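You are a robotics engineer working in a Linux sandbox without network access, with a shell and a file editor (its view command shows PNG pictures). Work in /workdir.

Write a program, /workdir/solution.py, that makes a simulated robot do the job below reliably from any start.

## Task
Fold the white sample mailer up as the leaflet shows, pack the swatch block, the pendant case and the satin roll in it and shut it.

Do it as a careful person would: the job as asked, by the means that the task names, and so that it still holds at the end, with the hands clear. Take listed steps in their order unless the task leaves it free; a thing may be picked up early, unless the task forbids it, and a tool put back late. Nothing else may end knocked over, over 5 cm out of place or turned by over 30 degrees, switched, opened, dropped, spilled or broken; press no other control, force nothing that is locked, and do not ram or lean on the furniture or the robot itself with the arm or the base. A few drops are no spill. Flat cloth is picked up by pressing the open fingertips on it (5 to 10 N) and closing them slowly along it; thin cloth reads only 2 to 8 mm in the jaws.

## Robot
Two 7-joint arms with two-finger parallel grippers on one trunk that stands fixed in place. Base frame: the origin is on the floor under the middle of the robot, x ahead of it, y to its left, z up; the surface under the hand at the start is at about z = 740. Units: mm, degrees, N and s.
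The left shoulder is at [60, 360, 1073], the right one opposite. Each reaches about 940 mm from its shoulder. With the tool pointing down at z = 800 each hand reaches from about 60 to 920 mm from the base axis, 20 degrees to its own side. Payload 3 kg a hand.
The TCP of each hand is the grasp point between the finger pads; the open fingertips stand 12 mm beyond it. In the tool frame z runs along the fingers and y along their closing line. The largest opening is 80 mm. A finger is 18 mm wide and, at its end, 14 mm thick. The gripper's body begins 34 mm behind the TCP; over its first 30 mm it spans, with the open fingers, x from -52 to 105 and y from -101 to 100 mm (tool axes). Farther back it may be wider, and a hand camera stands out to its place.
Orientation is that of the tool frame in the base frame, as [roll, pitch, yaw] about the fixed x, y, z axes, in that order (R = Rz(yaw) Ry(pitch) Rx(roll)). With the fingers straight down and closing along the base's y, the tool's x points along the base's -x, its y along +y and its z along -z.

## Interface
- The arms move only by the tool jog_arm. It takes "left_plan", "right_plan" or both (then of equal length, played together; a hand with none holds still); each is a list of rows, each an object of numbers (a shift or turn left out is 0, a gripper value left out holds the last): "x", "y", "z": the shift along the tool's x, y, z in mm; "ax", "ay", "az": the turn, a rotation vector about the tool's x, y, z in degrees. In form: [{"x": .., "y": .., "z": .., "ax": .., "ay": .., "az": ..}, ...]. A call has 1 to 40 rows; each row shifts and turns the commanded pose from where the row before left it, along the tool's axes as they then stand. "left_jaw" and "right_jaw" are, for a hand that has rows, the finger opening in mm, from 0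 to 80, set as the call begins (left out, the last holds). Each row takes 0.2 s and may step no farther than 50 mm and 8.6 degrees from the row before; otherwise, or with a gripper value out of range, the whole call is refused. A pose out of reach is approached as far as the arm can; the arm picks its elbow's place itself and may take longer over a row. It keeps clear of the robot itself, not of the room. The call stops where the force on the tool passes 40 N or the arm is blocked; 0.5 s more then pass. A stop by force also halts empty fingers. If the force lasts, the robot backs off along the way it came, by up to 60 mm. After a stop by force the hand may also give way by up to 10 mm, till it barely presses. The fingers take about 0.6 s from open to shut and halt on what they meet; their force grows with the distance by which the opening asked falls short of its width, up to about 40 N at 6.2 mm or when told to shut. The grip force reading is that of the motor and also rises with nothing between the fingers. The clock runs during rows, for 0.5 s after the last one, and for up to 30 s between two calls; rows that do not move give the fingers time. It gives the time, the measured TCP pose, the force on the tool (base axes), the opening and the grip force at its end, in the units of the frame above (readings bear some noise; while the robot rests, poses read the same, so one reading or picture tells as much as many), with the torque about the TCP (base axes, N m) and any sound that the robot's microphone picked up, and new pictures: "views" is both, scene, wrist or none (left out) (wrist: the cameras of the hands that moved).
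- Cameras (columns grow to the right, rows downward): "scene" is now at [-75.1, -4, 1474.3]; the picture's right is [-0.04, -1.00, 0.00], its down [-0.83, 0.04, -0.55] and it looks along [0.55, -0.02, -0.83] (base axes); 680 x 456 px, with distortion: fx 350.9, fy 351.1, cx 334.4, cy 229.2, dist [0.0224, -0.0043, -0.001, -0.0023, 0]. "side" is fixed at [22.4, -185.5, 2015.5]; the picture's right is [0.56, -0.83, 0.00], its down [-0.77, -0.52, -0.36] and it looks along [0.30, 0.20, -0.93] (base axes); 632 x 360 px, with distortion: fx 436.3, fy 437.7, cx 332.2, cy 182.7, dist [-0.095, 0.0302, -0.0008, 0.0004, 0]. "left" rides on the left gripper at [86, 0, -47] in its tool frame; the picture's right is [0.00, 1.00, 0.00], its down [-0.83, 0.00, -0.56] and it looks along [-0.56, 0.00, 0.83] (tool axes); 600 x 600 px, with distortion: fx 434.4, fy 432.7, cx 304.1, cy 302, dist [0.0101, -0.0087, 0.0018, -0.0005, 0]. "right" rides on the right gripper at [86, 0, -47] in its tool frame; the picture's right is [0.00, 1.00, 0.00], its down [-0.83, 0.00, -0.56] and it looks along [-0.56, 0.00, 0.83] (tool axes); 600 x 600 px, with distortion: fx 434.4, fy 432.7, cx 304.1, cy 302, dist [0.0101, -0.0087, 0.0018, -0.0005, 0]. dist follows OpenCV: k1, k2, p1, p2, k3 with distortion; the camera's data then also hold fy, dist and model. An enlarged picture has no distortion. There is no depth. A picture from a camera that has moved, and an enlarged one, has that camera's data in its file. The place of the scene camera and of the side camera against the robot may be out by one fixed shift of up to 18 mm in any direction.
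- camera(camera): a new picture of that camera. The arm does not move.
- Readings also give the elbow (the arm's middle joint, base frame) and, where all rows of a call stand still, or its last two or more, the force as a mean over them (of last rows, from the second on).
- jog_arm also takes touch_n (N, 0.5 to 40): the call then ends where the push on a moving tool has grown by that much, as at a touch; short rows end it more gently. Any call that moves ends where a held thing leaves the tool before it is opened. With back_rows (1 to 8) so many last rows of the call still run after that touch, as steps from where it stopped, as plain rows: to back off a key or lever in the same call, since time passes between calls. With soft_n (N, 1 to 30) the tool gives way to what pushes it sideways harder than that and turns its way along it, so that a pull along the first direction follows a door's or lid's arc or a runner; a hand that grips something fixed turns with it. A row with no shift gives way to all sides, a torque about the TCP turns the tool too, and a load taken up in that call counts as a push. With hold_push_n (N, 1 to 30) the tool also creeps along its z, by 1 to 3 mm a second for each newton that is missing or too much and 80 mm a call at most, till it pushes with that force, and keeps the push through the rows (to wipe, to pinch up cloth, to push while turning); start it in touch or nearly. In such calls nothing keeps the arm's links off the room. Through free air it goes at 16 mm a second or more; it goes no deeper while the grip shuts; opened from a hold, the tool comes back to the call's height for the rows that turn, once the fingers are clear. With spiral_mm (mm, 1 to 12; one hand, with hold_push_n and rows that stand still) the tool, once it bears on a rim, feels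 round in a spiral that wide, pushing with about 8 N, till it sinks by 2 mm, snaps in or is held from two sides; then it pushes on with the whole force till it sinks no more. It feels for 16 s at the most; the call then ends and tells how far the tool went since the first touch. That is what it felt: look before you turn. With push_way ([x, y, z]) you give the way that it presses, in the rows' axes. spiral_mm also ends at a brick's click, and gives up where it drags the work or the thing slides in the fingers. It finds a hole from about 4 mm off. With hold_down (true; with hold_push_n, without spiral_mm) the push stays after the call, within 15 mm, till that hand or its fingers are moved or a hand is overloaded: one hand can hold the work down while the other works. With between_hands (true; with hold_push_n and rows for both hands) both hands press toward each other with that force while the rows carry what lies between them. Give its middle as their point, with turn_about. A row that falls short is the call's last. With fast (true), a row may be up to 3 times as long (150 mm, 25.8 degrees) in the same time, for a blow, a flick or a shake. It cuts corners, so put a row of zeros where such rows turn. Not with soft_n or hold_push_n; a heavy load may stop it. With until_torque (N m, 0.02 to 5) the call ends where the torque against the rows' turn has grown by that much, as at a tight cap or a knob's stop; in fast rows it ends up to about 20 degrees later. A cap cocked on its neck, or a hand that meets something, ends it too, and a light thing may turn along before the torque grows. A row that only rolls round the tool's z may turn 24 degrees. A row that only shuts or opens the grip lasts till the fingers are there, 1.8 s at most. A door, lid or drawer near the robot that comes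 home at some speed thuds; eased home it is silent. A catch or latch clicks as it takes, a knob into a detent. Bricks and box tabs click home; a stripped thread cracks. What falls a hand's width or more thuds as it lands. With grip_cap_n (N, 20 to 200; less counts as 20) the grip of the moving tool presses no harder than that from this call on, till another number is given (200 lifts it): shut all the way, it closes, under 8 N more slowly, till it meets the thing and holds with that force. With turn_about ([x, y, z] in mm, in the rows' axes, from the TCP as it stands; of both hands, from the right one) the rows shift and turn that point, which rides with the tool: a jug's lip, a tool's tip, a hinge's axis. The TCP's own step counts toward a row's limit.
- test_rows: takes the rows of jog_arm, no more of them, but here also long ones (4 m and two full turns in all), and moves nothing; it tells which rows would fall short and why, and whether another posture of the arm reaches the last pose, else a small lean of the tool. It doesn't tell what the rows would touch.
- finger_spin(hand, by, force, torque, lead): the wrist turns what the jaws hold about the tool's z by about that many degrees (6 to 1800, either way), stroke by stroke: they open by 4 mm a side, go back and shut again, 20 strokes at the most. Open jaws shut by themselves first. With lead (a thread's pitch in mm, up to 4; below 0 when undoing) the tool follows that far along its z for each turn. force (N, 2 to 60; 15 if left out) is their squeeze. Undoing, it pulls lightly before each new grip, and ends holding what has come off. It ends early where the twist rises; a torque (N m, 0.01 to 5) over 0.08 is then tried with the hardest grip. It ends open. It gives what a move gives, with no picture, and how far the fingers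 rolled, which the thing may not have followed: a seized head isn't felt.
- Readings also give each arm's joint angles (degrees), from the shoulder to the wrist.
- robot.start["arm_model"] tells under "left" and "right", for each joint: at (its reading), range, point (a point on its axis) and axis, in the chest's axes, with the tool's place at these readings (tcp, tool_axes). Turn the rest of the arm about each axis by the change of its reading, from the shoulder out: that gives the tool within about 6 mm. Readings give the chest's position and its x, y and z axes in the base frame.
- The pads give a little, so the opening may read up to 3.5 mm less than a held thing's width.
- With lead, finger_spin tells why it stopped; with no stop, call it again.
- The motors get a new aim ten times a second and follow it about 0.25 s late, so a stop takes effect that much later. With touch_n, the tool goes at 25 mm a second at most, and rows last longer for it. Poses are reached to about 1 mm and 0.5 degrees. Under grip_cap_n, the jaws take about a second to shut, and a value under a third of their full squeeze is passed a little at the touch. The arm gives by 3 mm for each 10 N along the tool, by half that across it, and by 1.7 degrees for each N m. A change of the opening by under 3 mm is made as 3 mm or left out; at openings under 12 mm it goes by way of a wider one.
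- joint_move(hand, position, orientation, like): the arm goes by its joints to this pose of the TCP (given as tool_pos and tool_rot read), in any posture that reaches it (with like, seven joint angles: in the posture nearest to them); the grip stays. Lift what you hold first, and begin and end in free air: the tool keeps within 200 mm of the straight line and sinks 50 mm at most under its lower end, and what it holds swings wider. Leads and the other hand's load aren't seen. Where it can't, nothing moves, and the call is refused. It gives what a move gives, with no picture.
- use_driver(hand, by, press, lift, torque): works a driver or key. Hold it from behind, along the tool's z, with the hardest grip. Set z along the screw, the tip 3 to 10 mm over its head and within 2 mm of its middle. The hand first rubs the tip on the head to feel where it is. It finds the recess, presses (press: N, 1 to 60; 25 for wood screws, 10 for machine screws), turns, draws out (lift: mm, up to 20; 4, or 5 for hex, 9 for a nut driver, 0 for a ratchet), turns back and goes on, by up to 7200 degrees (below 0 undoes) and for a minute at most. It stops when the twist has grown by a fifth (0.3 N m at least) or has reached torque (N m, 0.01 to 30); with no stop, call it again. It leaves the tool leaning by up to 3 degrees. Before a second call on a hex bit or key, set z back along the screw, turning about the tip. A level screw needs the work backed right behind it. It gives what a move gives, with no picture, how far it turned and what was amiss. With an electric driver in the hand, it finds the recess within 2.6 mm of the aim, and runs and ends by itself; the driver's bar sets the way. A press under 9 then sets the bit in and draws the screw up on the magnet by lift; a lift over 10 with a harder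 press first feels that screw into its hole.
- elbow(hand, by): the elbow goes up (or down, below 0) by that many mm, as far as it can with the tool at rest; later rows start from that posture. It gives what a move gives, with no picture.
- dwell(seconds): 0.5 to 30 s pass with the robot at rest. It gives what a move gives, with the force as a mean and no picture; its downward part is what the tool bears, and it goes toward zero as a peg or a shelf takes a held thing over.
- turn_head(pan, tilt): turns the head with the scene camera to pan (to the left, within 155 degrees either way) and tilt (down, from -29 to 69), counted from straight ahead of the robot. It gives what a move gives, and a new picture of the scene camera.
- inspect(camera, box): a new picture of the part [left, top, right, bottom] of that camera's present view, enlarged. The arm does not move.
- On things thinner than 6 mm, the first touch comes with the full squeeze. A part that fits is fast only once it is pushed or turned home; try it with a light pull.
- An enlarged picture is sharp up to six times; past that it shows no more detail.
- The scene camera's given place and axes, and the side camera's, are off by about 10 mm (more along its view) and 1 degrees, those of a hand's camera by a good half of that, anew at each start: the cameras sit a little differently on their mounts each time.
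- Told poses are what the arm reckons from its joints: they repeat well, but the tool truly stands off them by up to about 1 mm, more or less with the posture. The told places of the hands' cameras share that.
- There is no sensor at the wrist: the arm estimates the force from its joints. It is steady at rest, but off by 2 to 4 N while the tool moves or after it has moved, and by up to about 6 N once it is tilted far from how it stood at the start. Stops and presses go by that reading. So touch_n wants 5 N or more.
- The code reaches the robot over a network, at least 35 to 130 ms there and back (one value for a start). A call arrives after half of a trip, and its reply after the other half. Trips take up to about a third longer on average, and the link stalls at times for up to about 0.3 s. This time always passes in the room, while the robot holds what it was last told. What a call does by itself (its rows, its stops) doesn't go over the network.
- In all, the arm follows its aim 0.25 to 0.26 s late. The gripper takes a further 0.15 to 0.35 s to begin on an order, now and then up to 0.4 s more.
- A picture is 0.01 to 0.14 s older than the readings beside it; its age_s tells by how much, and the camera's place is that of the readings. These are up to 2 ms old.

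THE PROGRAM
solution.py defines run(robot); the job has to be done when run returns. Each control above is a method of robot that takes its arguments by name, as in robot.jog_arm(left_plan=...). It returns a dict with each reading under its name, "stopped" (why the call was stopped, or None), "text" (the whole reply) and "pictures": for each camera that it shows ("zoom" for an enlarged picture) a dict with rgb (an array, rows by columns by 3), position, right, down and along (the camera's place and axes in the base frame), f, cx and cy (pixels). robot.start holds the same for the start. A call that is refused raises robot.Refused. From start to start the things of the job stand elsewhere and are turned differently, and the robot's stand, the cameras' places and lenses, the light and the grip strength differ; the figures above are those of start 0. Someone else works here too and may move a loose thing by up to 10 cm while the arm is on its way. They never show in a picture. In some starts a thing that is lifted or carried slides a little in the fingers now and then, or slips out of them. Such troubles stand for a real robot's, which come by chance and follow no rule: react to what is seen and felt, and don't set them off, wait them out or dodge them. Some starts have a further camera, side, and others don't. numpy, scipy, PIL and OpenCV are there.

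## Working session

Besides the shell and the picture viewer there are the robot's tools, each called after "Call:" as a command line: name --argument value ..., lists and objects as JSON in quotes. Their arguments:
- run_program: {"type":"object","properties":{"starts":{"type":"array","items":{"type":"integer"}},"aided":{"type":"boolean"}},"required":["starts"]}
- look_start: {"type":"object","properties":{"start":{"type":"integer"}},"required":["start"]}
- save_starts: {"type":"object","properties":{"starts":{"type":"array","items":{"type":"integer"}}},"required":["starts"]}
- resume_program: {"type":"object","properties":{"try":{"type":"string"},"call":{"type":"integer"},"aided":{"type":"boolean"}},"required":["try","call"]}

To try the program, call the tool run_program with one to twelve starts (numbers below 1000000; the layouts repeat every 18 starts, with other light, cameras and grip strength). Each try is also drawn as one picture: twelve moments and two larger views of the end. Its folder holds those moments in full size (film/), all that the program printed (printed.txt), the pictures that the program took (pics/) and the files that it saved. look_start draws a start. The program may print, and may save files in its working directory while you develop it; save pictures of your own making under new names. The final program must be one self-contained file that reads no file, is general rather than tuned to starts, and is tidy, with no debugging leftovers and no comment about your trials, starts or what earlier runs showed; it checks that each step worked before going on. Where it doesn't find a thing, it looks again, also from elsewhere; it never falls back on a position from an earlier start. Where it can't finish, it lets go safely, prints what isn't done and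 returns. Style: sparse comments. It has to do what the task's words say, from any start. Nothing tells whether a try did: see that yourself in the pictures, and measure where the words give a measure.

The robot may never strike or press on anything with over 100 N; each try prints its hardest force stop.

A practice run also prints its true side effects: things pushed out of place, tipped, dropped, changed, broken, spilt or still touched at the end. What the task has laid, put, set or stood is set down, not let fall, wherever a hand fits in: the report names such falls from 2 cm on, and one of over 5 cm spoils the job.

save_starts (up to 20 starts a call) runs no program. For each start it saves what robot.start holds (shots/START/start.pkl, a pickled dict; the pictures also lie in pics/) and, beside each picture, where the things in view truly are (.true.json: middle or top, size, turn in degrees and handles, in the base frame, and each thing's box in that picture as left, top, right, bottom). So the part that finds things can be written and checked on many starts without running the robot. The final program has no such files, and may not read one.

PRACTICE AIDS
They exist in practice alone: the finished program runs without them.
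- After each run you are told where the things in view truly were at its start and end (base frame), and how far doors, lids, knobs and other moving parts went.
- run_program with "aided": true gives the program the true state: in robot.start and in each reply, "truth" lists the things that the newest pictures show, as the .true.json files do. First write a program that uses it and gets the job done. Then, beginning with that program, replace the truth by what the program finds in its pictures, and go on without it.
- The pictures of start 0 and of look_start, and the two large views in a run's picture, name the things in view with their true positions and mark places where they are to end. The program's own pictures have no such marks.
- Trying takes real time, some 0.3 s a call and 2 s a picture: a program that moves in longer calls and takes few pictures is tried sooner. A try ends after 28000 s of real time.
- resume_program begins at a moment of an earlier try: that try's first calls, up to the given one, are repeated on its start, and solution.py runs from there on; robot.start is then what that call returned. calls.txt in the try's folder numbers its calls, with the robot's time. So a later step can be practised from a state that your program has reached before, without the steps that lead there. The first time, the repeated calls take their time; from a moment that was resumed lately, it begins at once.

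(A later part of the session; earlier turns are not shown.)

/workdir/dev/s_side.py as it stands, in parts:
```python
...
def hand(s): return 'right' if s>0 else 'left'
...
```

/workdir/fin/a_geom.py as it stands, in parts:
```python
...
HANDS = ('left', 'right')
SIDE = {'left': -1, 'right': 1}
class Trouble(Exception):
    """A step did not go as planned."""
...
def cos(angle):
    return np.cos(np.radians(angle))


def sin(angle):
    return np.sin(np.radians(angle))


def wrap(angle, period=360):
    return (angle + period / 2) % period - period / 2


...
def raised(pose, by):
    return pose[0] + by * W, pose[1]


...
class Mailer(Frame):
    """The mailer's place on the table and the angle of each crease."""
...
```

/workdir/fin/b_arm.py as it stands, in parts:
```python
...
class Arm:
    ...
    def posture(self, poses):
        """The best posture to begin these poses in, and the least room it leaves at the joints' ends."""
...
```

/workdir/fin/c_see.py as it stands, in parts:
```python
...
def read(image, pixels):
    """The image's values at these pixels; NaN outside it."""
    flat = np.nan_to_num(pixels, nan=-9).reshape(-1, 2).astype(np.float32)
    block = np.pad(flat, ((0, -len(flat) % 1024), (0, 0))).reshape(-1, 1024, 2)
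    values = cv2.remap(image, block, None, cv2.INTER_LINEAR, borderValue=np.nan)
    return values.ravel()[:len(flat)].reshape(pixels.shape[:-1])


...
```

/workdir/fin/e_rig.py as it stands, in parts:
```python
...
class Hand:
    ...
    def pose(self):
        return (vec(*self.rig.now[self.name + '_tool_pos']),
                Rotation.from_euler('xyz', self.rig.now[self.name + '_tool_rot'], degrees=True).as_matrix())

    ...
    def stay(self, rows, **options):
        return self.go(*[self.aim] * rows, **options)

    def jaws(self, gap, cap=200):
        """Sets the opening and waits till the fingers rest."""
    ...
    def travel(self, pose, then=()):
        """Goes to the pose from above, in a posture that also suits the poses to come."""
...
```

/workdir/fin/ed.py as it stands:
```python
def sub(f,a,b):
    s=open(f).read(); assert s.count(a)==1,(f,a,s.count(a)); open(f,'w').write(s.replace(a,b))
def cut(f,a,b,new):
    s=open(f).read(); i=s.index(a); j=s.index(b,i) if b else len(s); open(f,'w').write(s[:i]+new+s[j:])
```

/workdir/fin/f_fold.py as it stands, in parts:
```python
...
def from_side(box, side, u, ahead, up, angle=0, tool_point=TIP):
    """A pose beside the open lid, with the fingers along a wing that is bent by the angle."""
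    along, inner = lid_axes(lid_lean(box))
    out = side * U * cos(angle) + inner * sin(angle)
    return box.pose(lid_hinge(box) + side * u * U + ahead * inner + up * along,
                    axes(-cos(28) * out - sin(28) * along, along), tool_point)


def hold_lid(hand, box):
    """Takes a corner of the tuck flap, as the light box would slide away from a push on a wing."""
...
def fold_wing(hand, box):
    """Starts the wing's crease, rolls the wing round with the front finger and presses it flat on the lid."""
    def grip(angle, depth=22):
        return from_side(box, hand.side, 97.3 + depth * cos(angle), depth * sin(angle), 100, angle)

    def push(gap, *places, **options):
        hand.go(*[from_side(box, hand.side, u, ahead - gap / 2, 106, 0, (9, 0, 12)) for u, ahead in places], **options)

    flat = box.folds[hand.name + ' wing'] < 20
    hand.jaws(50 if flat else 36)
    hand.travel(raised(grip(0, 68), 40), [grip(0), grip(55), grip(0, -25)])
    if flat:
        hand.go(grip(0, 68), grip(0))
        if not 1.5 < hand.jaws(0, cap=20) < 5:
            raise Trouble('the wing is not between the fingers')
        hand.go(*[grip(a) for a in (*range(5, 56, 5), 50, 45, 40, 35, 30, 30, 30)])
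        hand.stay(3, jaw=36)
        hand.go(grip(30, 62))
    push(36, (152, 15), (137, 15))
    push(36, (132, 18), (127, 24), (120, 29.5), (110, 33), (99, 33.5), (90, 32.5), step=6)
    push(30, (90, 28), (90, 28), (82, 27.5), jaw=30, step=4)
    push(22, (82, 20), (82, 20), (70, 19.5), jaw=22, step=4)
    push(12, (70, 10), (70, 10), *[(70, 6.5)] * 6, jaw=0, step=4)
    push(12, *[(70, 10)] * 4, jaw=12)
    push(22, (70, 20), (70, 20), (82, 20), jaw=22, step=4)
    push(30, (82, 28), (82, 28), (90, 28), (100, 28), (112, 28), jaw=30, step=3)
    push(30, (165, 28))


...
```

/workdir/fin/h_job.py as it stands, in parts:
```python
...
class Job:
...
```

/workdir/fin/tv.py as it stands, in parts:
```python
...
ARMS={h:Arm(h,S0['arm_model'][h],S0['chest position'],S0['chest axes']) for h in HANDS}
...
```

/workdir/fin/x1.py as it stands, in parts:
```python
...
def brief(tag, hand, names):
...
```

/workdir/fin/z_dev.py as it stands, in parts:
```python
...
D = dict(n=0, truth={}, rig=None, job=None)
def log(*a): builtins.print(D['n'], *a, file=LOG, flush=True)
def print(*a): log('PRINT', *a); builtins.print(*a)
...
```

Call:
run_program --starts '[3,4,6,9,11,12]' --aided true

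```text
start 3: the program ran to its end; ended at 1017 s after 538 calls; force stops 0; side effects: none; picture: runs/124_start3/film.png
truly, at the start (base frame, mm): white sample mailer middle [355.0, 95.0, 741.0], turned -101.0 degrees; swatch block middle [497.0, -161.0, 758.0], turned 12.0 degrees; white sample mailer inside top [359.0, 94.0, 743.0], turned -101.0 degrees; pendant case middle [510.0, -245.0, 758.0], turned 5.0 degrees; satin roll middle [522.0, -329.0, 758.0], turned 9.0 degrees; white sample mailer back wall middle [452.0, 76.0, 741.0], turned to -0.0 degrees (shut 90.0, open 0.0); mailing box lid middle [797.0, -336.0, 900.0], turned to 25.8 degrees (shut 0.0, open 125.0); white sample mailer lid middle [546.0, 58.0, 741.0], turned to 0.0 degrees (shut 90.0, open 0.0); white sample mailer left lid wing middle [572.0, 172.0, 741.0], turned to 0.0 degrees (shut 90.0, open 0.0); white sample mailer left back ear middle [477.0, 211.0, 741.0], turned to 0.0 degrees (shut 90.0, open 0.0); white sample mailer right lid wing middle [527.0, -57.0, 741.0], turned to 0.0 degrees (shut 90.0, open 0.0); white sample mailer right back ear middle [424.0, -58.0, 741.0], turned to 0.0 degrees (shut 90.0, open 0.0); white sample mailer tuck flap middle [637.0, 40.0, 741.0], turned to 0.0 degrees (shut 90.0, open 0.0); white sample mailer left outer wall middle [381.0, 228.0, 741.0], turned to 0.0 degrees (shut 90.0, open 0.0); white sample mailer right outer wall middle [329.0, -37.0, 741.0], turned to 0.0 degrees (shut 90.0, open 0.0); white sample mailer left wall top middle [387.0, 257.0, 741.0], turned to 0.0 degrees (shut 90.0, open 0.0)
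truly, at the end (base frame, mm): white sample mailer middle [460.0, 202.0, 741.0], turned -100.0 degrees; swatch block middle [470.0, 245.0, 752.0], turned -11.0 degrees; white sample mailer inside top [464.0, 201.0, 743.0], turned -100.0 degrees; pendant case middle [424.0, 171.0, 752.0], turned 78.0 degrees; satin roll middle [482.0, 156.0, 752.0], turned 1.0 degrees; white sample mailer left wall top middle [479.0, 305.0, 794.0], turned to 93.7 degrees (shut 90.0, open 0.0); white sample mailer left front ear middle [440.0, 312.0, 767.0], turned to 89.6 degrees (shut 90.0, open 0.0); white sample mailer left outer wall middle [480.0, 309.0, 768.0], turned to 89.5 degrees (shut 90.0, open 0.0); white sample mailer left lid wing middle [475.0, 297.0, 775.0], turned to 92.5 degrees (shut 90.0, open 0.0); white sample mailer left inner wall middle [478.0, 302.0, 768.0], turned to 85.5 degrees (shut 90.0, open 0.0)
truly, parts that move: white sample mailer back wall turns from 90 (shut) to 0 (open) degrees: -0 at the start, -0 to 134.5 on the way, 90.7 at the end; mailing box lid turns from 0 (shut) to 125 (open) degrees: 25.8 at the start, 25.8 to 25.8 on the way, 25.8 at the end; white sample mailer lid turns from 90 (shut) to 0 (open) degrees: 0 at the start, -29.5 to 89 on the way, 88.9 at the end; white sample mailer left lid wing turns from 90 (shut) to 0 (open) degrees: 0 at the start, -0.3 to 172 on the way, 92.5 at the end; white sample mailer left back ear turns from 90 (shut) to 0 (open) degrees: 0 at the start, -0.8 to 169.8 on the way, 89.6 at the end; white sample mailer right lid wing turns from 90 (shut) to 0 (open) degrees: 0 at the start, -0.1 to 172 on the way, 94.1 at the end; white sample mailer right back ear turns from 90 (shut) to 0 (open) degrees: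 0 at the start, -0.8 to 169.2 on the way, 89.6 at the end; white sample mailer tuck flap turns from 90 (shut) to 0 (open) degrees: 0 at the start, -1.3 to 111.2 on the way, 90.6 at the end
The mailer is folded, packed and shut.

start 4: the program ran to its end; ended at 958 s after 522 calls; force stops 0; side effects: none; picture: runs/124_start4/film.png
truly, at the start (base frame, mm): white sample mailer middle [510.0, 163.0, 741.0], turned -108.0 degrees; swatch block middle [496.0, -192.0, 758.0], turned 135.0 degrees; white sample mailer inside top [514.0, 162.0, 743.0], turned -108.0 degrees; pendant case middle [559.0, -135.0, 758.0], turned 128.0 degrees; satin roll middle [622.0, -78.0, 758.0], turned 132.0 degrees; sample board middle [559.0, -135.0, 744.0], turned 132.0 degrees; white sample mailer left outer wall middle [551.0, 292.0, 741.0], turned to 0.0 degrees (shut 90.0, open 0.0); white sample mailer left wall top middle [560.0, 321.0, 741.0], turned to 0.0 degrees (shut 90.0, open 0.0); white sample mailer left inner wall middle [569.0, 349.0, 741.0], turned to 0.0 degrees (shut 90.0, open 0.0); white sample mailer left front ear middle [459.0, 323.0, 741.0], turned to -0.0 degrees (shut 90.0, open 0.0); white sample mailer left back ear middle [644.0, 265.0, 741.0], turned to 0.0 degrees (shut 90.0, open 0.0); white sample mailer right lid wing middle [663.0, -7.0, 741.0], turned to 0.0 degrees (shut 90.0, open 0.0); white sample mailer front wall middle [417.0, 193.0, 741.0], turned to 0.0 degrees (shut 90.0, open 0.0); white sample mailer right back ear middle [561.0, 4.0, 741.0], turned to 0.0 degrees (shut 90.0, open 0.0); white sample mailer back wall middle [604.0, 134.0, 741.0], turned to -0.0 degrees (shut 90.0, open 0.0); mailing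 box lid middle [945.0, -183.0, 900.0], turned to 25.8 degrees (shut 0.0, open 125.0)
truly, at the end (base frame, mm): white sample mailer middle [467.0, 172.0, 741.0], turned -86.0 degrees; swatch block middle [464.0, 213.0, 752.0], turned -176.0 degrees; white sample mailer inside top [471.0, 173.0, 743.0], turned -86.0 degrees; pendant case middle [438.0, 130.0, 752.0], turned 91.0 degrees; satin roll middle [496.0, 132.0, 752.0], turned 135.0 degrees; white sample mailer left lid wing middle [550.0, 294.0, 865.0], turned to 15.1 degrees (shut 90.0, open 0.0); white sample mailer left wall top middle [460.0, 277.0, 794.0], turned to 93.4 degrees (shut 90.0, open 0.0)
truly, parts that move: white sample mailer left outer wall turns from 90 (shut) to 0 (open) degrees: 0 at the start, 0 to 90.5 on the way, 89.5 at the end; white sample mailer left wall top turns from 90 (shut) to 0 (open) degrees: 0 at the start, 0 to 99.6 on the way, 93.4 at the end; white sample mailer left inner wall turns from 90 (shut) to 0 (open) degrees: 0 at the start, 0 to 108 on the way, 85.8 at the end; white sample mailer left front ear turns from 90 (shut) to 0 (open) degrees: -0 at the start, -1 to 166 on the way, 89.6 at the end; white sample mailer left back ear turns from 90 (shut) to 0 (open) degrees: 0 at the start, -0.9 to 171.1 on the way, 89.6 at the end; white sample mailer right lid wing turns from 90 (shut) to 0 (open) degrees: 0 at the start, 0 to 172 on the way, 95.7 at the end; white sample mailer front wall turns from 90 (shut) to 0 (open) degrees: 0 at the start, 0 to 134.9 on the way, 89.9 at the end; white sample mailer right back ear turns from 90 (shut) to 0 (open) degrees: 0 at the start, -0.9 to 172 on the way, 89.6 at the end
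Backing out: something is in the way of taking the satin roll
Stopped: it did not work in several tries. Not done: fold the wings of the lid; shut the lid.

start 6: the program ran to its end; ended at 874 s after 467 calls; force stops 1, the hardest at 40 N; side effects: none; picture: runs/124_start6/film.png
truly, at the start (base frame, mm): white sample mailer middle [379.0, 141.0, 741.0], turned -79.0 degrees; swatch block middle [524.0, -168.0, 758.0], turned -88.0 degrees; white sample mailer inside top [383.0, 142.0, 743.0], turned -79.0 degrees; pendant case middle [439.0, -167.0, 758.0], turned -95.0 degrees; satin roll middle [354.0, -166.0, 758.0], turned -91.0 degrees; white sample mailer back wall middle [475.0, 159.0, 741.0], turned to -0.0 degrees (shut 90.0, open 0.0); white sample mailer lid middle [570.0, 178.0, 741.0], turned to 0.0 degrees (shut 90.0, open 0.0); white sample mailer left back ear middle [448.0, 294.0, 741.0], turned to 0.0 degrees (shut 90.0, open 0.0); sample board middle [439.0, -167.0, 744.0], turned -91.0 degrees; white sample mailer left lid wing middle [551.0, 293.0, 741.0], turned to 0.0 degrees (shut 90.0, open 0.0); white sample mailer left outer wall middle [353.0, 274.0, 741.0], turned to 0.0 degrees (shut 90.0, open 0.0); mailing box lid middle [787.0, -341.0, 900.0], turned to 25.6 degrees (shut 0.0, open 125.0); white sample mailer right back ear middle [500.0, 25.0, 741.0], turned to 0.0 degrees (shut 90.0, open 0.0); white sample mailer right lid wing middle [595.0, 64.0, 741.0], turned to 0.0 degrees (shut 90.0, open 0.0); white sample mailer left wall top middle [348.0, 303.0, 741.0], turned to 0.0 degrees (shut 90.0, open 0.0); white sample mailer tuck flap middle [661.0, 195.0, 741.0], turned to 0.0 degrees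 (shut 90.0, open 0.0)
truly, at the end (base frame, mm): white sample mailer middle [474.0, 206.0, 741.0], turned -95.0 degrees; swatch block middle [474.0, 245.0, 752.0], turned -3.0 degrees; white sample mailer inside top [478.0, 206.0, 743.0], turned -95.0 degrees; pendant case middle [438.0, 162.0, 752.0], turned -92.0 degrees; satin roll middle [500.0, 160.0, 752.0], turned -61.0 degrees; white sample mailer left wall top middle [484.0, 311.0, 794.0], turned to 92.9 degrees (shut 90.0, open 0.0); white sample mailer left front ear middle [445.0, 315.0, 767.0], turned to 89.6 degrees (shut 90.0, open 0.0); white sample mailer left outer wall middle [484.0, 314.0, 768.0], turned to 89.5 degrees (shut 90.0, open 0.0); white sample mailer left lid wing middle [481.0, 302.0, 775.0], turned to 93.0 degrees (shut 90.0, open 0.0); white sample mailer left inner wall middle [484.0, 307.0, 768.0], turned to 86.3 degrees (shut 90.0, open 0.0)
truly, parts that move: white sample mailer back wall turns from 90 (shut) to 0 (open) degrees: -0 at the start, -0 to 134.6 on the way, 91 at the end; white sample mailer lid turns from 90 (shut) to 0 (open) degrees: 0 at the start, -32.3 to 88.8 on the way, 88.8 at the end; white sample mailer left back ear turns from 90 (shut) to 0 (open) degrees: 0 at the start, -0.9 to 170.2 on the way, 89.6 at the end; white sample mailer left lid wing turns from 90 (shut) to 0 (open) degrees: 0 at the start, 0 to 172 on the way, 93 at the end; white sample mailer left outer wall turns from 90 (shut) to 0 (open) degrees: 0 at the start, 0 to 90.5 on the way, 89.5 at the end; mailing box lid turns from 0 (shut) to 125 (open) degrees: 25.6 at the start, 25.6 to 25.6 on the way, 25.6 at the end; white sample mailer right back ear turns from 90 (shut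) to 0 (open) degrees: 0 at the start, -0.9 to 169.3 on the way, 89.6 at the end; white sample mailer right lid wing turns from 90 (shut) to 0 (open) degrees: 0 at the start, -0.1 to 172 on the way, 92.9 at the end
The mailer is folded, packed and shut.

start 9: the program ran to its end; ended at 874 s after 467 calls; force stops 1, the hardest at 40 N; side effects: none; picture: runs/124_start9/film.png
truly, at the start (base frame, mm): white sample mailer middle [466.0, 50.0, 741.0], turned -101.0 degrees; swatch block middle [398.0, -305.0, 758.0], turned 80.0 degrees; white sample mailer inside top [470.0, 50.0, 743.0], turned -101.0 degrees; pendant case middle [481.0, -324.0, 758.0], turned 73.0 degrees; satin roll middle [564.0, -344.0, 758.0], turned 77.0 degrees; white sample mailer back wall middle [562.0, 32.0, 741.0], turned to -0.0 degrees (shut 90.0, open 0.0); white sample mailer left outer wall middle [491.0, 183.0, 741.0], turned to 0.0 degrees (shut 90.0, open 0.0); white sample mailer front wall middle [370.0, 68.0, 741.0], turned to 0.0 degrees (shut 90.0, open 0.0); white sample mailer left wall top middle [496.0, 212.0, 741.0], turned to 0.0 degrees (shut 90.0, open 0.0); sample board middle [481.0, -324.0, 744.0], turned 77.0 degrees; white sample mailer left back ear middle [586.0, 167.0, 741.0], turned to 0.0 degrees (shut 90.0, open 0.0); white sample mailer left front ear middle [396.0, 203.0, 741.0], turned to -0.0 degrees (shut 90.0, open 0.0); white sample mailer left inner wall middle [501.0, 241.0, 741.0], turned to 0.0 degrees (shut 90.0, open 0.0); white sample mailer right outer wall middle [441.0, -82.0, 741.0], turned to 0.0 degrees (shut 90.0, open 0.0); white sample mailer lid middle [657.0, 15.0, 741.0], turned to 0.0 degrees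 (shut 90.0, open 0.0); white sample mailer right back ear middle [536.0, -102.0, 741.0], turned to 0.0 degrees (shut 90.0, open 0.0)
truly, at the end (base frame, mm): white sample mailer middle [473.0, 207.0, 741.0], turned -95.0 degrees; swatch block middle [479.0, 251.0, 752.0], turned -5.0 degrees; white sample mailer inside top [477.0, 207.0, 743.0], turned -95.0 degrees; pendant case middle [440.0, 170.0, 752.0], turned 84.0 degrees; satin roll middle [502.0, 164.0, 752.0], turned 77.0 degrees; white sample mailer left wall top middle [482.0, 312.0, 794.0], turned to 93.7 degrees (shut 90.0, open 0.0); white sample mailer left front ear middle [443.0, 316.0, 767.0], turned to 89.6 degrees (shut 90.0, open 0.0); white sample mailer left outer wall middle [483.0, 316.0, 768.0], turned to 89.5 degrees (shut 90.0, open 0.0); white sample mailer left lid wing middle [479.0, 304.0, 775.0], turned to 92.1 degrees (shut 90.0, open 0.0); white sample mailer left inner wall middle [482.0, 308.0, 768.0], turned to 85.5 degrees (shut 90.0, open 0.0); orange t-shirt middle [620.0, 768.0, 776.0], its own corners (two of the hem, then the upper outer ends) [[625.0, 689.0, 745.0], [617.0, 761.0, 745.0], [719.0, 818.0, 745.0], [544.0, 713.0, 745.0]], the middle of its top edge [643.0, 852.0, 749.0], 20% lying open; sample board middle [481.0, -324.0, 744.0], turned 77.0 degrees
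truly, parts that move: white sample mailer back wall turns from 90 (shut) to 0 (open) degrees: -0 at the start, -0 to 134 on the way, 90.9 at the end; white sample mailer left outer wall turns from 90 (shut) to 0 (open) degrees: 0 at the start, 0 to 90.5 on the way, 89.5 at the end; white sample mailer front wall turns from 90 (shut) to 0 (open) degrees: 0 at the start, 0 to 133.7 on the way, 89.5 at the end; white sample mailer left wall top turns from 90 (shut) to 0 (open) degrees: 0 at the start, 0 to 99.3 on the way, 93.7 at the end; white sample mailer left back ear turns from 90 (shut) to 0 (open) degrees: 0 at the start, -1 to 170.3 on the way, 89.6 at the end; white sample mailer left front ear turns from 90 (shut) to 0 (open) degrees: -0 at the start, -1 to 166.9 on the way, 89.6 at the end; white sample mailer left inner wall turns from 90 (shut) to 0 (open) degrees: 0 at the start, 0 to 106.9 on the way, 85.5 at the end; white sample mailer right outer wall turns from 90 (shut) to 0 (open) degrees: 0 at the start, -0.1 to 90.6 on the way, 89.5 at the end
The mailer is folded, packed and shut.

start 11: the program ran to its end; ended at 1048 s after 547 calls; force stops 1, the hardest at 40 N; side effects: none; picture: runs/124_start11/film.png
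truly, at the start (base frame, mm): white sample mailer middle [411.0, 187.0, 741.0], turned -75.0 degrees; swatch block middle [536.0, -131.0, 758.0], turned -83.0 degrees; white sample mailer inside top [415.0, 188.0, 743.0], turned -75.0 degrees; pendant case middle [451.0, -137.0, 758.0], turned -90.0 degrees; satin roll middle [366.0, -144.0, 758.0], turned -86.0 degrees; white sample mailer back wall middle [506.0, 212.0, 741.0], turned to -0.0 degrees (shut 90.0, open 0.0); white sample mailer lid middle [599.0, 236.0, 741.0], turned to 0.0 degrees (shut 90.0, open 0.0); white sample mailer left back ear middle [470.0, 344.0, 741.0], turned to 0.0 degrees (shut 90.0, open 0.0); white sample mailer left outer wall middle [377.0, 318.0, 741.0], turned to 0.0 degrees (shut 90.0, open 0.0); white sample mailer right back ear middle [539.0, 79.0, 741.0], turned to 0.0 degrees (shut 90.0, open 0.0); white sample mailer right outer wall middle [445.0, 57.0, 741.0], turned to 0.0 degrees (shut 90.0, open 0.0); white sample mailer front wall middle [316.0, 163.0, 741.0], turned to 0.0 degrees (shut 90.0, open 0.0); sample board middle [451.0, -137.0, 744.0], turned -86.0 degrees; white sample mailer left wall top middle [369.0, 347.0, 741.0], turned to 0.0 degrees (shut 90.0, open 0.0); white sample mailer left lid wing middle [573.0, 350.0, 741.0], turned to 0.0 degrees (shut 90.0, open 0.0); white sample mailer right lid wing middle [631.0, 124.0, 741.0], turned to 0.0 degrees (shut 90.0, open 0.0)
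truly, at the end (base frame, mm): white sample mailer middle [447.0, 227.0, 741.0], turned -97.0 degrees; swatch block middle [452.0, 268.0, 752.0], turned -6.0 degrees; white sample mailer inside top [451.0, 227.0, 743.0], turned -97.0 degrees; pendant case middle [413.0, 188.0, 752.0], turned -98.0 degrees; satin roll middle [473.0, 179.0, 752.0], turned -56.0 degrees; white sample mailer left lid wing middle [533.0, 313.0, 870.0], turned to 92.9 degrees (shut 90.0, open 0.0); white sample mailer left wall top middle [461.0, 332.0, 794.0], turned to 93.1 degrees (shut 90.0, open 0.0); white sample mailer left front ear middle [421.0, 337.0, 767.0], turned to 89.6 degrees (shut 90.0, open 0.0); white sample mailer left outer wall middle [461.0, 335.0, 768.0], turned to 89.5 degrees (shut 90.0, open 0.0); white sample mailer left inner wall middle [460.0, 328.0, 768.0], turned to 86.2 degrees (shut 90.0, open 0.0); white sample mailer left back ear middle [500.0, 326.0, 767.0], turned to 89.6 degrees (shut 90.0, open 0.0); white sample mailer tuck flap middle [565.0, 212.0, 950.0], turned to 0.9 degrees (shut 90.0, open 0.0)
truly, parts that move: white sample mailer back wall turns from 90 (shut) to 0 (open) degrees: -0 at the start, -0 to 133.3 on the way, 89.9 at the end; white sample mailer lid turns from 90 (shut) to 0 (open) degrees: 0 at the start, -32.4 to 25.8 on the way, -17.1 at the end; white sample mailer left back ear turns from 90 (shut) to 0 (open) degrees: 0 at the start, -0.9 to 169.5 on the way, 89.6 at the end; white sample mailer left outer wall turns from 90 (shut) to 0 (open) degrees: 0 at the start, 0 to 90.5 on the way, 89.5 at the end; white sample mailer right back ear turns from 90 (shut) to 0 (open) degrees: 0 at the start, -0.9 to 169.8 on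 the way, 89.6 at the end; white sample mailer right outer wall turns from 90 (shut) to 0 (open) degrees: 0 at the start, -0.1 to 90.6 on the way, 89.5 at the end; white sample mailer front wall turns from 90 (shut) to 0 (open) degrees: 0 at the start, 0 to 134.9 on the way, 89.8 at the end; white sample mailer left wall top turns from 90 (shut) to 0 (open) degrees: 0 at the start, 0 to 98.9 on the way, 93.1 at the end
Backing out: something is in the way of taking the swatch block
Backing out: something is in the way of taking the swatch block
Backing out: something is in the way of taking the swatch block
Stopped: it did not work in several tries. Not done: fold the wings of the lid; shut the lid.

start 12: the program ran to its end; ended at 996 s after 508 calls; force stops 0; side effects: none; picture: runs/124_start12/film.png
truly, at the start (base frame, mm): white sample mailer middle [392.0, 53.0, 741.0], turned -113.0 degrees; swatch block middle [328.0, -416.0, 758.0], turned 140.0 degrees; white sample mailer inside top [395.0, 51.0, 743.0], turned -113.0 degrees; pendant case middle [385.0, -353.0, 758.0], turned 133.0 degrees; satin roll middle [443.0, -291.0, 758.0], turned 137.0 degrees; white sample mailer back wall middle [482.0, 15.0, 741.0], turned to -0.0 degrees (shut 90.0, open 0.0); white sample mailer lid middle [571.0, -23.0, 741.0], turned to 0.0 degrees (shut 90.0, open 0.0); white sample mailer right back ear middle [428.0, -111.0, 741.0], turned to 0.0 degrees (shut 90.0, open 0.0); white sample mailer right lid wing middle [528.0, -131.0, 741.0], turned to 0.0 degrees (shut 90.0, open 0.0); white sample mailer right outer wall middle [339.0, -71.0, 741.0], turned to 0.0 degrees (shut 90.0, open 0.0); white sample mailer left back ear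 middle [534.0, 141.0, 741.0], turned to 0.0 degrees (shut 90.0, open 0.0); white sample mailer left lid wing middle [619.0, 83.0, 741.0], turned to 0.0 degrees (shut 90.0, open 0.0); white sample mailer tuck flap middle [656.0, -59.0, 741.0], turned to 0.0 degrees (shut 90.0, open 0.0); white sample mailer right wall top middle [327.0, -99.0, 741.0], turned to 0.0 degrees (shut 90.0, open 0.0); sample board middle [385.0, -353.0, 744.0], turned 137.0 degrees; white sample mailer right inner wall middle [316.0, -126.0, 741.0], turned to 0.0 degrees (shut 90.0, open 0.0)
truly, at the end (base frame, mm): white sample mailer middle [448.0, 247.0, 741.0], turned -92.0 degrees; swatch block middle [449.0, 290.0, 752.0], turned -1.0 degrees; white sample mailer inside top [452.0, 247.0, 743.0], turned -92.0 degrees; pendant case middle [419.0, 206.0, 752.0], turned -92.0 degrees; satin roll middle [478.0, 205.0, 752.0], turned -165.0 degrees; white sample mailer left lid wing middle [528.0, 340.0, 870.0], turned to 94.1 degrees (shut 90.0, open 0.0); white sample mailer left wall top middle [452.0, 352.0, 794.0], turned to 93.7 degrees (shut 90.0, open 0.0); orange t-shirt middle [520.0, 768.0, 776.0], its own corners (two of the hem, then the upper outer ends) [[525.0, 689.0, 745.0], [517.0, 761.0, 745.0], [619.0, 818.0, 745.0], [444.0, 713.0, 745.0]], the middle of its top edge [543.0, 852.0, 749.0], 20% lying open; white sample mailer left front ear middle [413.0, 354.0, 767.0], turned to 89.6 degrees (shut 90.0, open 0.0); white sample mailer left outer wall middle [452.0, 355.0, 768.0], turned to 89.5 degrees (shut 90.0, open 0.0); white sample mailer left inner wall middle [452.0, 348.0, 768.0], turned to 85.5 degrees (shut 90.0, open 0.0); garment tub middle [530.0,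 765.0, 782.0], turned 0.0 degrees; white sample mailer tuck flap middle [571.0, 242.0, 949.0], turned to 0.8 degrees (shut 90.0, open 0.0); white sample mailer left back ear middle [492.0, 351.0, 767.0], turned to 89.6 degrees (shut 90.0, open 0.0); sample board middle [385.0, -353.0, 744.0], turned 137.0 degrees; white sample mailer lid middle [542.0, 243.0, 861.0], turned to -18.5 degrees (shut 90.0, open 0.0)
truly, parts that move: white sample mailer back wall turns from 90 (shut) to 0 (open) degrees: -0 at the start, -0 to 135.6 on the way, 89.9 at the end; white sample mailer lid turns from 90 (shut) to 0 (open) degrees: 0 at the start, -34.2 to 23.3 on the way, -18.5 at the end; white sample mailer right back ear turns from 90 (shut) to 0 (open) degrees: 0 at the start, -3.7 to 171.5 on the way, 89.6 at the end; white sample mailer right lid wing turns from 90 (shut) to 0 (open) degrees: 0 at the start, -1.5 to 30 on the way, 14.4 at the end; white sample mailer right outer wall turns from 90 (shut) to 0 (open) degrees: 0 at the start, -0.1 to 90.5 on the way, 89.5 at the end; white sample mailer left back ear turns from 90 (shut) to 0 (open) degrees: 0 at the start, -3.7 to 170.8 on the way, 89.6 at the end; white sample mailer left lid wing turns from 90 (shut) to 0 (open) degrees: 0 at the start, -0.1 to 172 on the way, 94.1 at the end; white sample mailer tuck flap turns from 90 (shut) to 0 (open) degrees: 0 at the start, -0.9 to 5.8 on the way, 0.8 at the end
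Stopped: it did not work in several tries. Not done: fold the wings of the lid; shut the lid.
```

```bash
cd /workdir/fin; W=170 ./lg 6 'STOP|PRINT|LEANT|SHORT|REFUSED|DOWN|ROUGH'
```

```text
== runs/124_start11 547 1048.0 s joint_move
95 LEANT ['the left forearm leant on something, up to 16 N']
276 STOP stopped in row 2 (left hand): the force on the tool passed its limit at 40 N (the readings
301 PRINT Backing out: something is in the way of taking the swatch block
317 PRINT Backing out: something is in the way of taking the swatch block
340 DOWN [ 41.6 -26.3   9.7] 50.4
364 DOWN [41.8 32.7 13.3] 50.9
381 PRINT Backing out: something is in the way of taking the swatch block
404 DOWN [-44.5   3.5  12.6] 44.4
547 PRINT Stopped: it did not work in several tries. Not done: fold the wings of the lid; shut the lid.
== runs/124_start12 508 996.0 s joint_move
95 LEANT ['the left forearm leant on something, up to 16 N']
96 LEANT ['the right forearm leant on something, up to 15 N']
97 LEANT ['the right forearm leant on something, up to 20 N']
98 LEANT ['the right forearm leant on something, up to 18 N']
208 STOP stopped in row 2 (right hand): the held thing left the tool; the commanded pose is now the
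322 DOWN [-43.5   4.1  12.2] 44.5
347 DOWN [ 42.4 -26.8  13.3] 50.5
371 DOWN [41.9 33.7 13. ] 51.0
508 PRINT Stopped: it did not work in several tries. Not done: fold the wings of the lid; shut the lid.
== runs/124_start3 538 1017.3 s joint_move
95 LEANT ['the left forearm leant on something, up to 14 N']
295 SPOT satin  [ 520. -302.] top 764 ROUGH box [501.  94.] err [-1.5 27. ] -3 a -0
307 DOWN [-44.3   3.3   9.5] 44.4
331 DOWN [ 41.9 -26.1   9.7] 50.4
355 DOWN [41.9 33.  13.8] 50.8
538 PRINT The mailer is folded, packed and shut.
== runs/124_start4 522 958.4 s joint_move
96 LEANT ['the left forearm leant on something, up to 14 N']
312 SPOT satin  [610. -97.] top 764 ROUGH box [296. 113.] err [-12.5 -18.1] -3 a -0
324 DOWN [-43.6   3.7  10. ] 44.5
348 DOWN [ 41.7 -25.7  10.3] 50.4
365 PRINT Backing out: something is in the way of taking the satin roll
388 DOWN [42.  31.8 13.7] 50.7
522 PRINT Stopped: it did not work in several tries. Not done: fold the wings of the lid; shut the lid.
== runs/124_start6 467 874.2 s joint_move
95 LEANT ['the left forearm leant on something, up to 13 N']
211 STOP stopped in row 2 (left hand): the force on the tool passed its limit at 40 N (the readings
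297 SPOT satin  [ 372. -169.] top 764 ROUGH box [379. -66.] err [18.3 -2.7] -3 a -0
309 DOWN [-44.7 -20.3   9.7] 44.5
333 DOWN [ 41.9 -26.6   9.4] 50.6
358 DOWN [42.8 33.5 13.1] 51.0
453 STOP stopped in row 3 (left hand): the held thing left the tool; the commanded pose is now the 
467 PRINT The mailer is folded, packed and shut.
== runs/124_start9 467 873.6 s joint_move
96 LEANT ['the left forearm leant on something, up to 14 N']
211 STOP stopped in row 3 (left hand): the force on the tool passed its limit at 40 N (the readings
310 DOWN [-44.3   3.6   9.9] 44.5
334 DOWN [ 41.6 -26.3   9.8] 50.4
358 DOWN [42.1 33.8 13.4] 50.8
453 STOP stopped in row 4 (left hand): the held thing left the tool; the commanded pose is now the 
467 PRINT The mailer is folded, packed and shut.
```

```bash
cd /workdir; for s in 4 11 12 3; do echo == $s; awk '/> bend_wings/{f=1} f' runs/124_start$s/log.txt | grep -v "> carry" | cut -c1-150 | head -24; done; grep -E "GRIP" runs/124_start11/log.txt runs/124_start4/log.txt runs/124_start6/log.txt -h
```

```text
== 4
395 > bend_wings
395 > hold_lid right
401 > fold_wing left
421 > hold_lid left
428 > fold_wing right
455 FIT left q0.84 [489. 195.] -90 mv [ 5. -9.] err [0.  0.2] -0.1 lid -18/-19 Lw 15/15 Lt 89/94 Rw 96/96
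456 > hold_lid right
462 > fold_wing left
488 FIT left q0.83 [478. 184.] -88 mv [ 11. -11.] err [ 0.3 -0.5] -0.2 lid -18/-19 Lw 19/19 Lt 89/94 Rw 96/96
489 > hold_lid right
495 > fold_wing left
521 FIT left q0.83 [467. 173.] -86 mv [ 11. -11.] err [-0.6  0.5] -0.3 lid -18/-19 Lw 17/15 Lt 89/93 Rw 95/96
522 PRINT Stopped: it did not work in several tries. Not done: fold the wings of the lid; shut the lid.
== 11
411 > bend_wings
411 > hold_lid right
417 > fold_wing left
437 > hold_lid left
444 > fold_wing right
471 FIT left q0.64 [455. 230.] -100 mv [-9. -9.] err [0.8 0.6] -0.8 lid -15/-17 Lw 93/93 Lt 89/93 Rw 36/23
472 > hold_lid left
478 > fold_wing right
498 FIT left q0.68 [443. 241.] -102 mv [ -9. -14.] err [ 0.5 -3. ] -0.6 lid -16/-17 Lw 93/93 Lt 89/93 Rw 15/17
513 FIT left q0.67 [457. 216.] -96 mv [-0. -3.] err [ 0.7 -2.5] -0.6 lid -15/-17 Lt 89/93
514 > hold_lid left
520 > fold_wing right
546 FIT left q0.65 [448. 226.] -98 mv [-10. -11.] err [0.5 0.8] -0.8 lid -15/-17 Lw 93/93 Lt 89/93 Rw 34/21
547 PRINT Stopped: it did not work in several tries. Not done: fold the wings of the lid; shut the lid.
== 12
378 > bend_wings
378 > hold_lid right
384 > fold_wing left
404 > hold_lid left
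411 > fold_wing right
438 FIT left q0.75 [445. 250.] -92 mv [-12. -13.] err [-1.  -0.5] -0.5 lid -18/-19 Lw 95/94 Lt 89/94 Rw 25/23
439 > hold_lid left
445 > fold_wing right
465 FIT left q0.76 [434. 260.] -95 mv [-10. -11.] err [-1.2 -0.5] -0.6 lid -18/-19 tuck 3/1 Lw 94/94 Lt 89/94 Rw 22/17
480 FIT left q0.76 [459. 238.] -90 mv [-0. -1.] err [-1.2  0.1] -0.3 lid -18/-18 tuck 5/1 Lt 89/94 Rw 22/17
481 > hold_lid left
487 > fold_wing right
507 FIT left q0.78 [447. 248.] -92 mv [-10. -12.] err [-1.1 -0.6] -0.4 lid -18/-18 tuck 6/1 Lw 94/94 Lt 89/94 Rw 19/14
508 PRINT Stopped: it did not work in several tries. Not done: fold the wings of the lid; shut the lid.
== 3
362 > bend_wings
362 > hold_lid right
368 > fold_wing left
388 > hold_lid left
395 > fold_wing right
422 FIT left q0.77 [458. 199.] -95 mv [ 7. -8.] err [-0.7 -2.5] -0.6 lid -15/-15 tuck 3/1 Lw 24/22 Lt 89/94 Rw 94/94 Rt 89/93
423 > hold_lid right
429 > fold_wing left
449 FIT left q0.74 [445. 188.] -93 mv [ 11. -12.] err [-1.3 -3.1] -0.1 lid -14/-15 Lw 15/13 Lt 89/94 Rw 94/94 Rt 89/93
464 FIT left q0.72 [456. 200.] -100 mv [ 0. -3.] err [-0.5 -2.7] -0.3 lid -14/-14 tuck 4/1 Lt 89/94 Rt 89/93
465 > hold_lid right
471 > fold_wing left
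497 FIT left q0.70 [456. 201.] -101 mv [-1. -0.] err [-0.3 -3.7] -0.7 lid -14/-14 Lw 92/93 Lt 89/94 Rw 94/94
498 > shut
498 > pin_box right
504   < pin_box None ('r', [110.1, 0.2, 53.9], 0.0)
504 > bend_tuck left
515 > shut_lid left
536 FIT left q0.72 [459. 201.] -100 mv [-0.  2.] err [ 1.4 -1. ] -0.4 lid 86/89 tuck 85/91 Lt 89/94
538 PRINT The mailer is folded, packed and shut.
292 GRIP swatch right 95 12 0 61 room 5.6
308 GRIP swatch right 98 0 0 61 room 3.7
324 GRIP pendan right 182 0 0 68 room 42.6
348 GRIP satin  right 142 12 0 68 room 79.0
372 GRIP swatch right 95 12 0 61 room 5.6
388 GRIP swatch right 95 12 0 61 room 5.6
308 GRIP swatch right 136 0 0 61 room 4.4
332 GRIP pendan right 217 0 0 68 room 42.5
356 GRIP satin  right 180 12 0 68 room 32.6
372 GRIP satin  right 180 12 0 68 room 51.9
293 GRIP swatch right 89 0 24 61 room 12.2
317 GRIP pendan right 174 0 0 68 room 29.2
342 GRIP satin  right 145 12 0 68 room 162.9
```

```bash
cd /workdir/fin; cp x_common.py x1.py; cat >> x1.py <<'EOF'
def run(robot):
    j = Job(robot); left, right, box = j.left, j.right, j.box
    out = hold_lid(right, box); N = ['left wing', 'lid', 'tuck']
    go = left.go
    def g(*p, **k):
        r = go(*p, **k)
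        if len(p) > 1 and left.pose[0][2] < 1000: brief(len(p), left, N); log('   yaw %.1f' % wrap(D['truth']['m']['yaw'] - box.yaw), 'gap', left.gap, right.gap, (np.array(j.rig.now['right_force']) @ box.R).round())
        return r
    left.go = g
    fold_wing(left, box)
EOF
./mk run=124_start4 at=hold_lid extra=x1.py
```

```text
resume 124_start4 395
```

Call:
resume_program --try "124_start4" --call 395 --aided true

```text
start 4: the program ran to its end; ended at 749 s after 37 calls; force stops 0; side effects: sample mailer flap is still touched; picture: runs/125_start4/film.png
truly, at the start (base frame, mm): white sample mailer middle [510.0, 163.0, 741.0], turned -108.0 degrees; swatch block middle [496.0, -192.0, 758.0], turned 135.0 degrees; white sample mailer inside top [514.0, 162.0, 743.0], turned -108.0 degrees; pendant case middle [559.0, -135.0, 758.0], turned 128.0 degrees; satin roll middle [622.0, -78.0, 758.0], turned 132.0 degrees; sample board middle [559.0, -135.0, 744.0], turned 132.0 degrees; white sample mailer left outer wall middle [551.0, 292.0, 741.0], turned to 0.0 degrees (shut 90.0, open 0.0); white sample mailer left wall top middle [560.0, 321.0, 741.0], turned to 0.0 degrees (shut 90.0, open 0.0); white sample mailer left inner wall middle [569.0, 349.0, 741.0], turned to 0.0 degrees (shut 90.0, open 0.0); white sample mailer left front ear middle [459.0, 323.0, 741.0], turned to -0.0 degrees (shut 90.0, open 0.0); white sample mailer left back ear middle [644.0, 265.0, 741.0], turned to 0.0 degrees (shut 90.0, open 0.0); white sample mailer right lid wing middle [663.0, -7.0, 741.0], turned to 0.0 degrees (shut 90.0, open 0.0); white sample mailer front wall middle [417.0, 193.0, 741.0], turned to 0.0 degrees (shut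 90.0, open 0.0); white sample mailer right back ear middle [561.0, 4.0, 741.0], turned to 0.0 degrees (shut 90.0, open 0.0); white sample mailer back wall middle [604.0, 134.0, 741.0], turned to -0.0 degrees (shut 90.0, open 0.0); mailing box lid middle [945.0, -183.0, 900.0], turned to 25.8 degrees (shut 0.0, open 125.0)
truly, at the end (base frame, mm): white sample mailer middle [487.0, 189.0, 744.0], turned -89.0 degrees; swatch block middle [488.0, 231.0, 754.0], turned -179.0 degrees; white sample mailer inside top [491.0, 189.0, 746.0], turned -89.0 degrees; pendant case middle [462.0, 146.0, 756.0], turned 91.0 degrees; satin roll middle [520.0, 148.0, 756.0], turned 134.0 degrees; white sample mailer tuck flap middle [621.0, 198.0, 947.0], turned to 4.2 degrees (shut 90.0, open 0.0); white sample mailer left lid wing middle [580.0, 311.0, 863.0], turned to 13.2 degrees (shut 90.0, open 0.0); white sample mailer right lid wing middle [590.0, 78.0, 868.0], turned to 0.2 degrees (shut 90.0, open 0.0); white sample mailer lid middle [586.0, 195.0, 862.0], turned to -23.4 degrees (shut 90.0, open 0.0); white sample mailer left back ear middle [523.0, 296.0, 767.0], turned to 89.6 degrees (shut 90.0, open 0.0); white sample mailer left wall top middle [484.0, 295.0, 794.0], turned to 93.5 degrees (shut 90.0, open 0.0); white sample mailer left outer wall middle [484.0, 298.0, 768.0], turned to 89.5 degrees (shut 90.0, open 0.0); white sample mailer left inner wall middle [484.0, 291.0, 768.0], turned to 85.7 degrees (shut 90.0, open 0.0); white sample mailer back wall middle [558.0, 191.0, 771.0], turned to 89.9 degrees (shut 90.0, open 0.0); white sample mailer right back ear middle [529.0, 85.0, 773.0], turned to 89.6 degrees (shut 90.0, open 0.0); white sample mailer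 right wall top middle [489.0, 85.0, 800.0], turned to 92.9 degrees (shut 90.0, open 0.0)
truly, parts that move: white sample mailer left outer wall turns from 90 (shut) to 0 (open) degrees: 0 at the start, 0 to 90.5 on the way, 89.5 at the end; white sample mailer left wall top turns from 90 (shut) to 0 (open) degrees: 0 at the start, 0 to 99.6 on the way, 93.5 at the end; white sample mailer left inner wall turns from 90 (shut) to 0 (open) degrees: 0 at the start, 0 to 108 on the way, 85.7 at the end; white sample mailer left front ear turns from 90 (shut) to 0 (open) degrees: -0 at the start, -1 to 166 on the way, 89.6 at the end; white sample mailer left back ear turns from 90 (shut) to 0 (open) degrees: 0 at the start, -0.9 to 171.1 on the way, 89.6 at the end; white sample mailer right lid wing turns from 90 (shut) to 0 (open) degrees: 0 at the start, 0 to 0.3 on the way, 0.2 at the end; white sample mailer front wall turns from 90 (shut) to 0 (open) degrees: 0 at the start, 0 to 134.9 on the way, 89.7 at the end; white sample mailer right back ear turns from 90 (shut) to 0 (open) degrees: 0 at the start, -0.9 to 172 on the way, 89.6 at the end
```

```bash
cd /workdir/fin; W=200 ./lg 1 . | paste - - | cut -c1-210
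```

```text
== runs/125_start4 432 749.1 s jog_arm	395 > hold_lid right
401 > fold_wing left	405 2 [-0.1, -18.2, 0.1] m [0.4 0.6] [0.0, 0.0, -1.0] tip [-165.3, 104.5, 188.8] lag [0.0, -0.0, -0.2]
405    yaw 0.2 gap 49.9 2.9 [-0. -5.  1.]	407 2 [-0.1, -18.1, 0.0] m [0.4 0.6] [0.0, 1.0, -1.0] tip [-118.7, 103.8, 148.5] lag [0.6, -0.8, -0.4]
407    yaw 0.2 gap 49.9 2.9 [-2. -5.  1.]	409 4 [-0.1, -18.2, -0.0] m [0.4 0.6] [-0.0, 1.0, -1.0] tip [-118.8, 103.9, 148.5] lag [0.5, -0.7, -0.4]
409    yaw 0.2 gap 2.9 2.9 [-1. -5.  2.]	412 18 [30.3, -18.3, 0.1] m [-0.6  0.6] [-1.0, -0.0, -1.0] tip [-116.3, 93.9, 152.7] lag [0.0, -0.2, 0.2]
412    yaw 0.2 gap 2.9 2.6 [-2. -5.  0.]	414 3 [22.9, -18.3, 0.1] m [-0.6  0.6] [-0.0, -0.0, -1.0] tip [-116.4, 93.9, 152.7] lag [-0.1, -0.2, 0.2]
414    yaw 0.2 gap 35.9 2.6 [-2. -5.  0.]	417 2 [23.1, -18.1, -0.0] m [0.4 1.6] [-1.0, 0.0, -2.0] tip [-141.8, 107.5, 146.9] lag [-0.5, 0.7, 0.8]
417    yaw -0.8 gap 35.9 2.9 [-3. -4.  0.]	419 6 [23.5, -18.2, 0.0] m [0.4 1.6] [-2.0, -0.0, -2.0] tip [-94.7, 90.9, 152.5] lag [-0.5, 0.6, 0.8]
419    yaw -0.8 gap 35.9 2.6 [-1. -3.  2.]	421 3 [21.6, -18.6, 0.2] m [5.4 2.6] [-10.0, -1.0, -2.0] tip [-90.8, 93.2, 151.8] lag [-4.6, 1.0, 0.7]
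421    yaw 0.2 gap 30.4 2.9 [ 7. -4.  1.]	423 3 [19.1, -19.9, 1.4] m [13.4  1.6] [-19.0, 0.0, -2.0] tip [-84.7, 97.8, 150.5] lag [0.0, 0.0, 0.0]
423    yaw 0.2 gap 23.4 2.9 [15. -4.  3.]	425 8 [-1.2, -19.4, 1.5] m [26.4 -2.3] [-28.0, -2.0, -2.0] tip [-79.1, 102.6, 148.4] lag [-4.8, -0.8, 1.1]
425    yaw 2.2 gap 3.1 3.1 [22. -4.  5.]	427 4 [-0.0, -20.6, 1.3] m [27.4 -1.3] [-26.0, -0.0, -2.0] tip [-78.5, 100.6, 149.1] lag [-4.3, 0.4, 0.6]
427    yaw 3.2 gap 12.0 3.1 [22. -4.  4.]	429 3 [12.7, -23.5, 4.4] m [22.4 -6.4] [-12.0, 0.0, -0.0] tip [-81.9, 95.2, 151.0] lag [4.3, -0.1, 0.9]
429    yaw 1.2 gap 22.1 2.9 [15. -2.  8.]	431 5 [13.2, -23.6, 4.4] m [ 11.4 -12.4] [0.0, 0.0, -2.0] tip [-105.3, 90.4, 150.8] lag [0.0, 0.0, 0.0]
431    yaw 1.2 gap 30.4 2.9 [-1. -4.  4.]	
```

```bash
cd /workdir/fin; cat > /tmp/e.py <<'EOF'
from ed import *
cut('f_fold.py',"    flat = box.folds[hand.name + ' wing'] < 20","    push(36, (152, 15)","""    start = box.folds[hand.name + ' wing']
    hand.jaws(50 if start < 45 else 36)
    hand.travel(raised(grip(0, 68), 40), [grip(0), grip(50), grip(95), grip(0, -25)])
    if start < 45:
        hand.go(grip(start, 68), grip(start))
        if not 1.5 < hand.jaws(0, cap=20) < 5:
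            raise Trouble('the wing is not between the fingers')
        hand.go(*[grip(a) for a in (*np.arange(start + 5, 96, 5), *range(90, 56, -5), 55, 55)])
        hand.stay(3, jaw=36)
        hand.go(grip(55, 70), grip(28, 70))
""")
EOF
PYTHONPATH=. python3 /tmp/e.py; cat > t19.py <<'EOF'
exec(open('/workdir/fin/tv.py').read())
for f in ('e_rig','f_fold','g_pack','h_job'): exec(open(f'/workdir/fin/{f}.py').read())
for c,yaw in (((460,200),-90),((430,200),-90),((531,187),-90),((460,240),-100),((460,200),-120),((490,150),-85),((430,260),-90)):
    box=Mailer(c,yaw,{'back':90,'lid':-17}); o=[]
    for h in HANDS:
        def grip(angle,depth=22): return from_side(box,SIDE[h],97.3+depth*cos(angle),depth*sin(angle),100,angle)
        P=[raised(grip(0,68),40),grip(0),grip(50),grip(75),grip(95),grip(55,70),grip(0,-25)]
        o.append([round(ARMS[h].posture(P[:k])[0]) for k in range(1,8)])
    print(c,yaw,*o)
EOF
python3 t19.py; ./mk run=124_start4 at=hold_lid extra=x1.py
```

```text
(460, 200) -90 [57, 54, 27, 15, 7, 7, 7] [55, 54, 22, 20, -251, -251, -251]
(430, 200) -90 [51, 48, 22, 12, -898, -898, -898] [52, 52, 18, 18, -216, -216, -216]
(531, 187) -90 [47, 47, 39, 23, 22, 22, 22] [47, 41, 35, 17, -210, -210, -345]
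(460, 240) -100 [46, 46, 32, 30, 8, 8, 8] [51, 51, 18, 5, -701, -701, -701]
(460, 200) -120 [25, 25, 25, 25, 20, 20, 20] [32, 29, 12, 12, 12, 12, 12]
(490, 150) -85 [53, 53, 31, 4, 4, 4, 4] [51, 47, 36, 27, 1, 1, 1]
(430, 260) -90 [57, 53, 23, 23, -588, -588, -588] [54, 53, 22, 11, -588, -588, -588]
resume 124_start4 395
```

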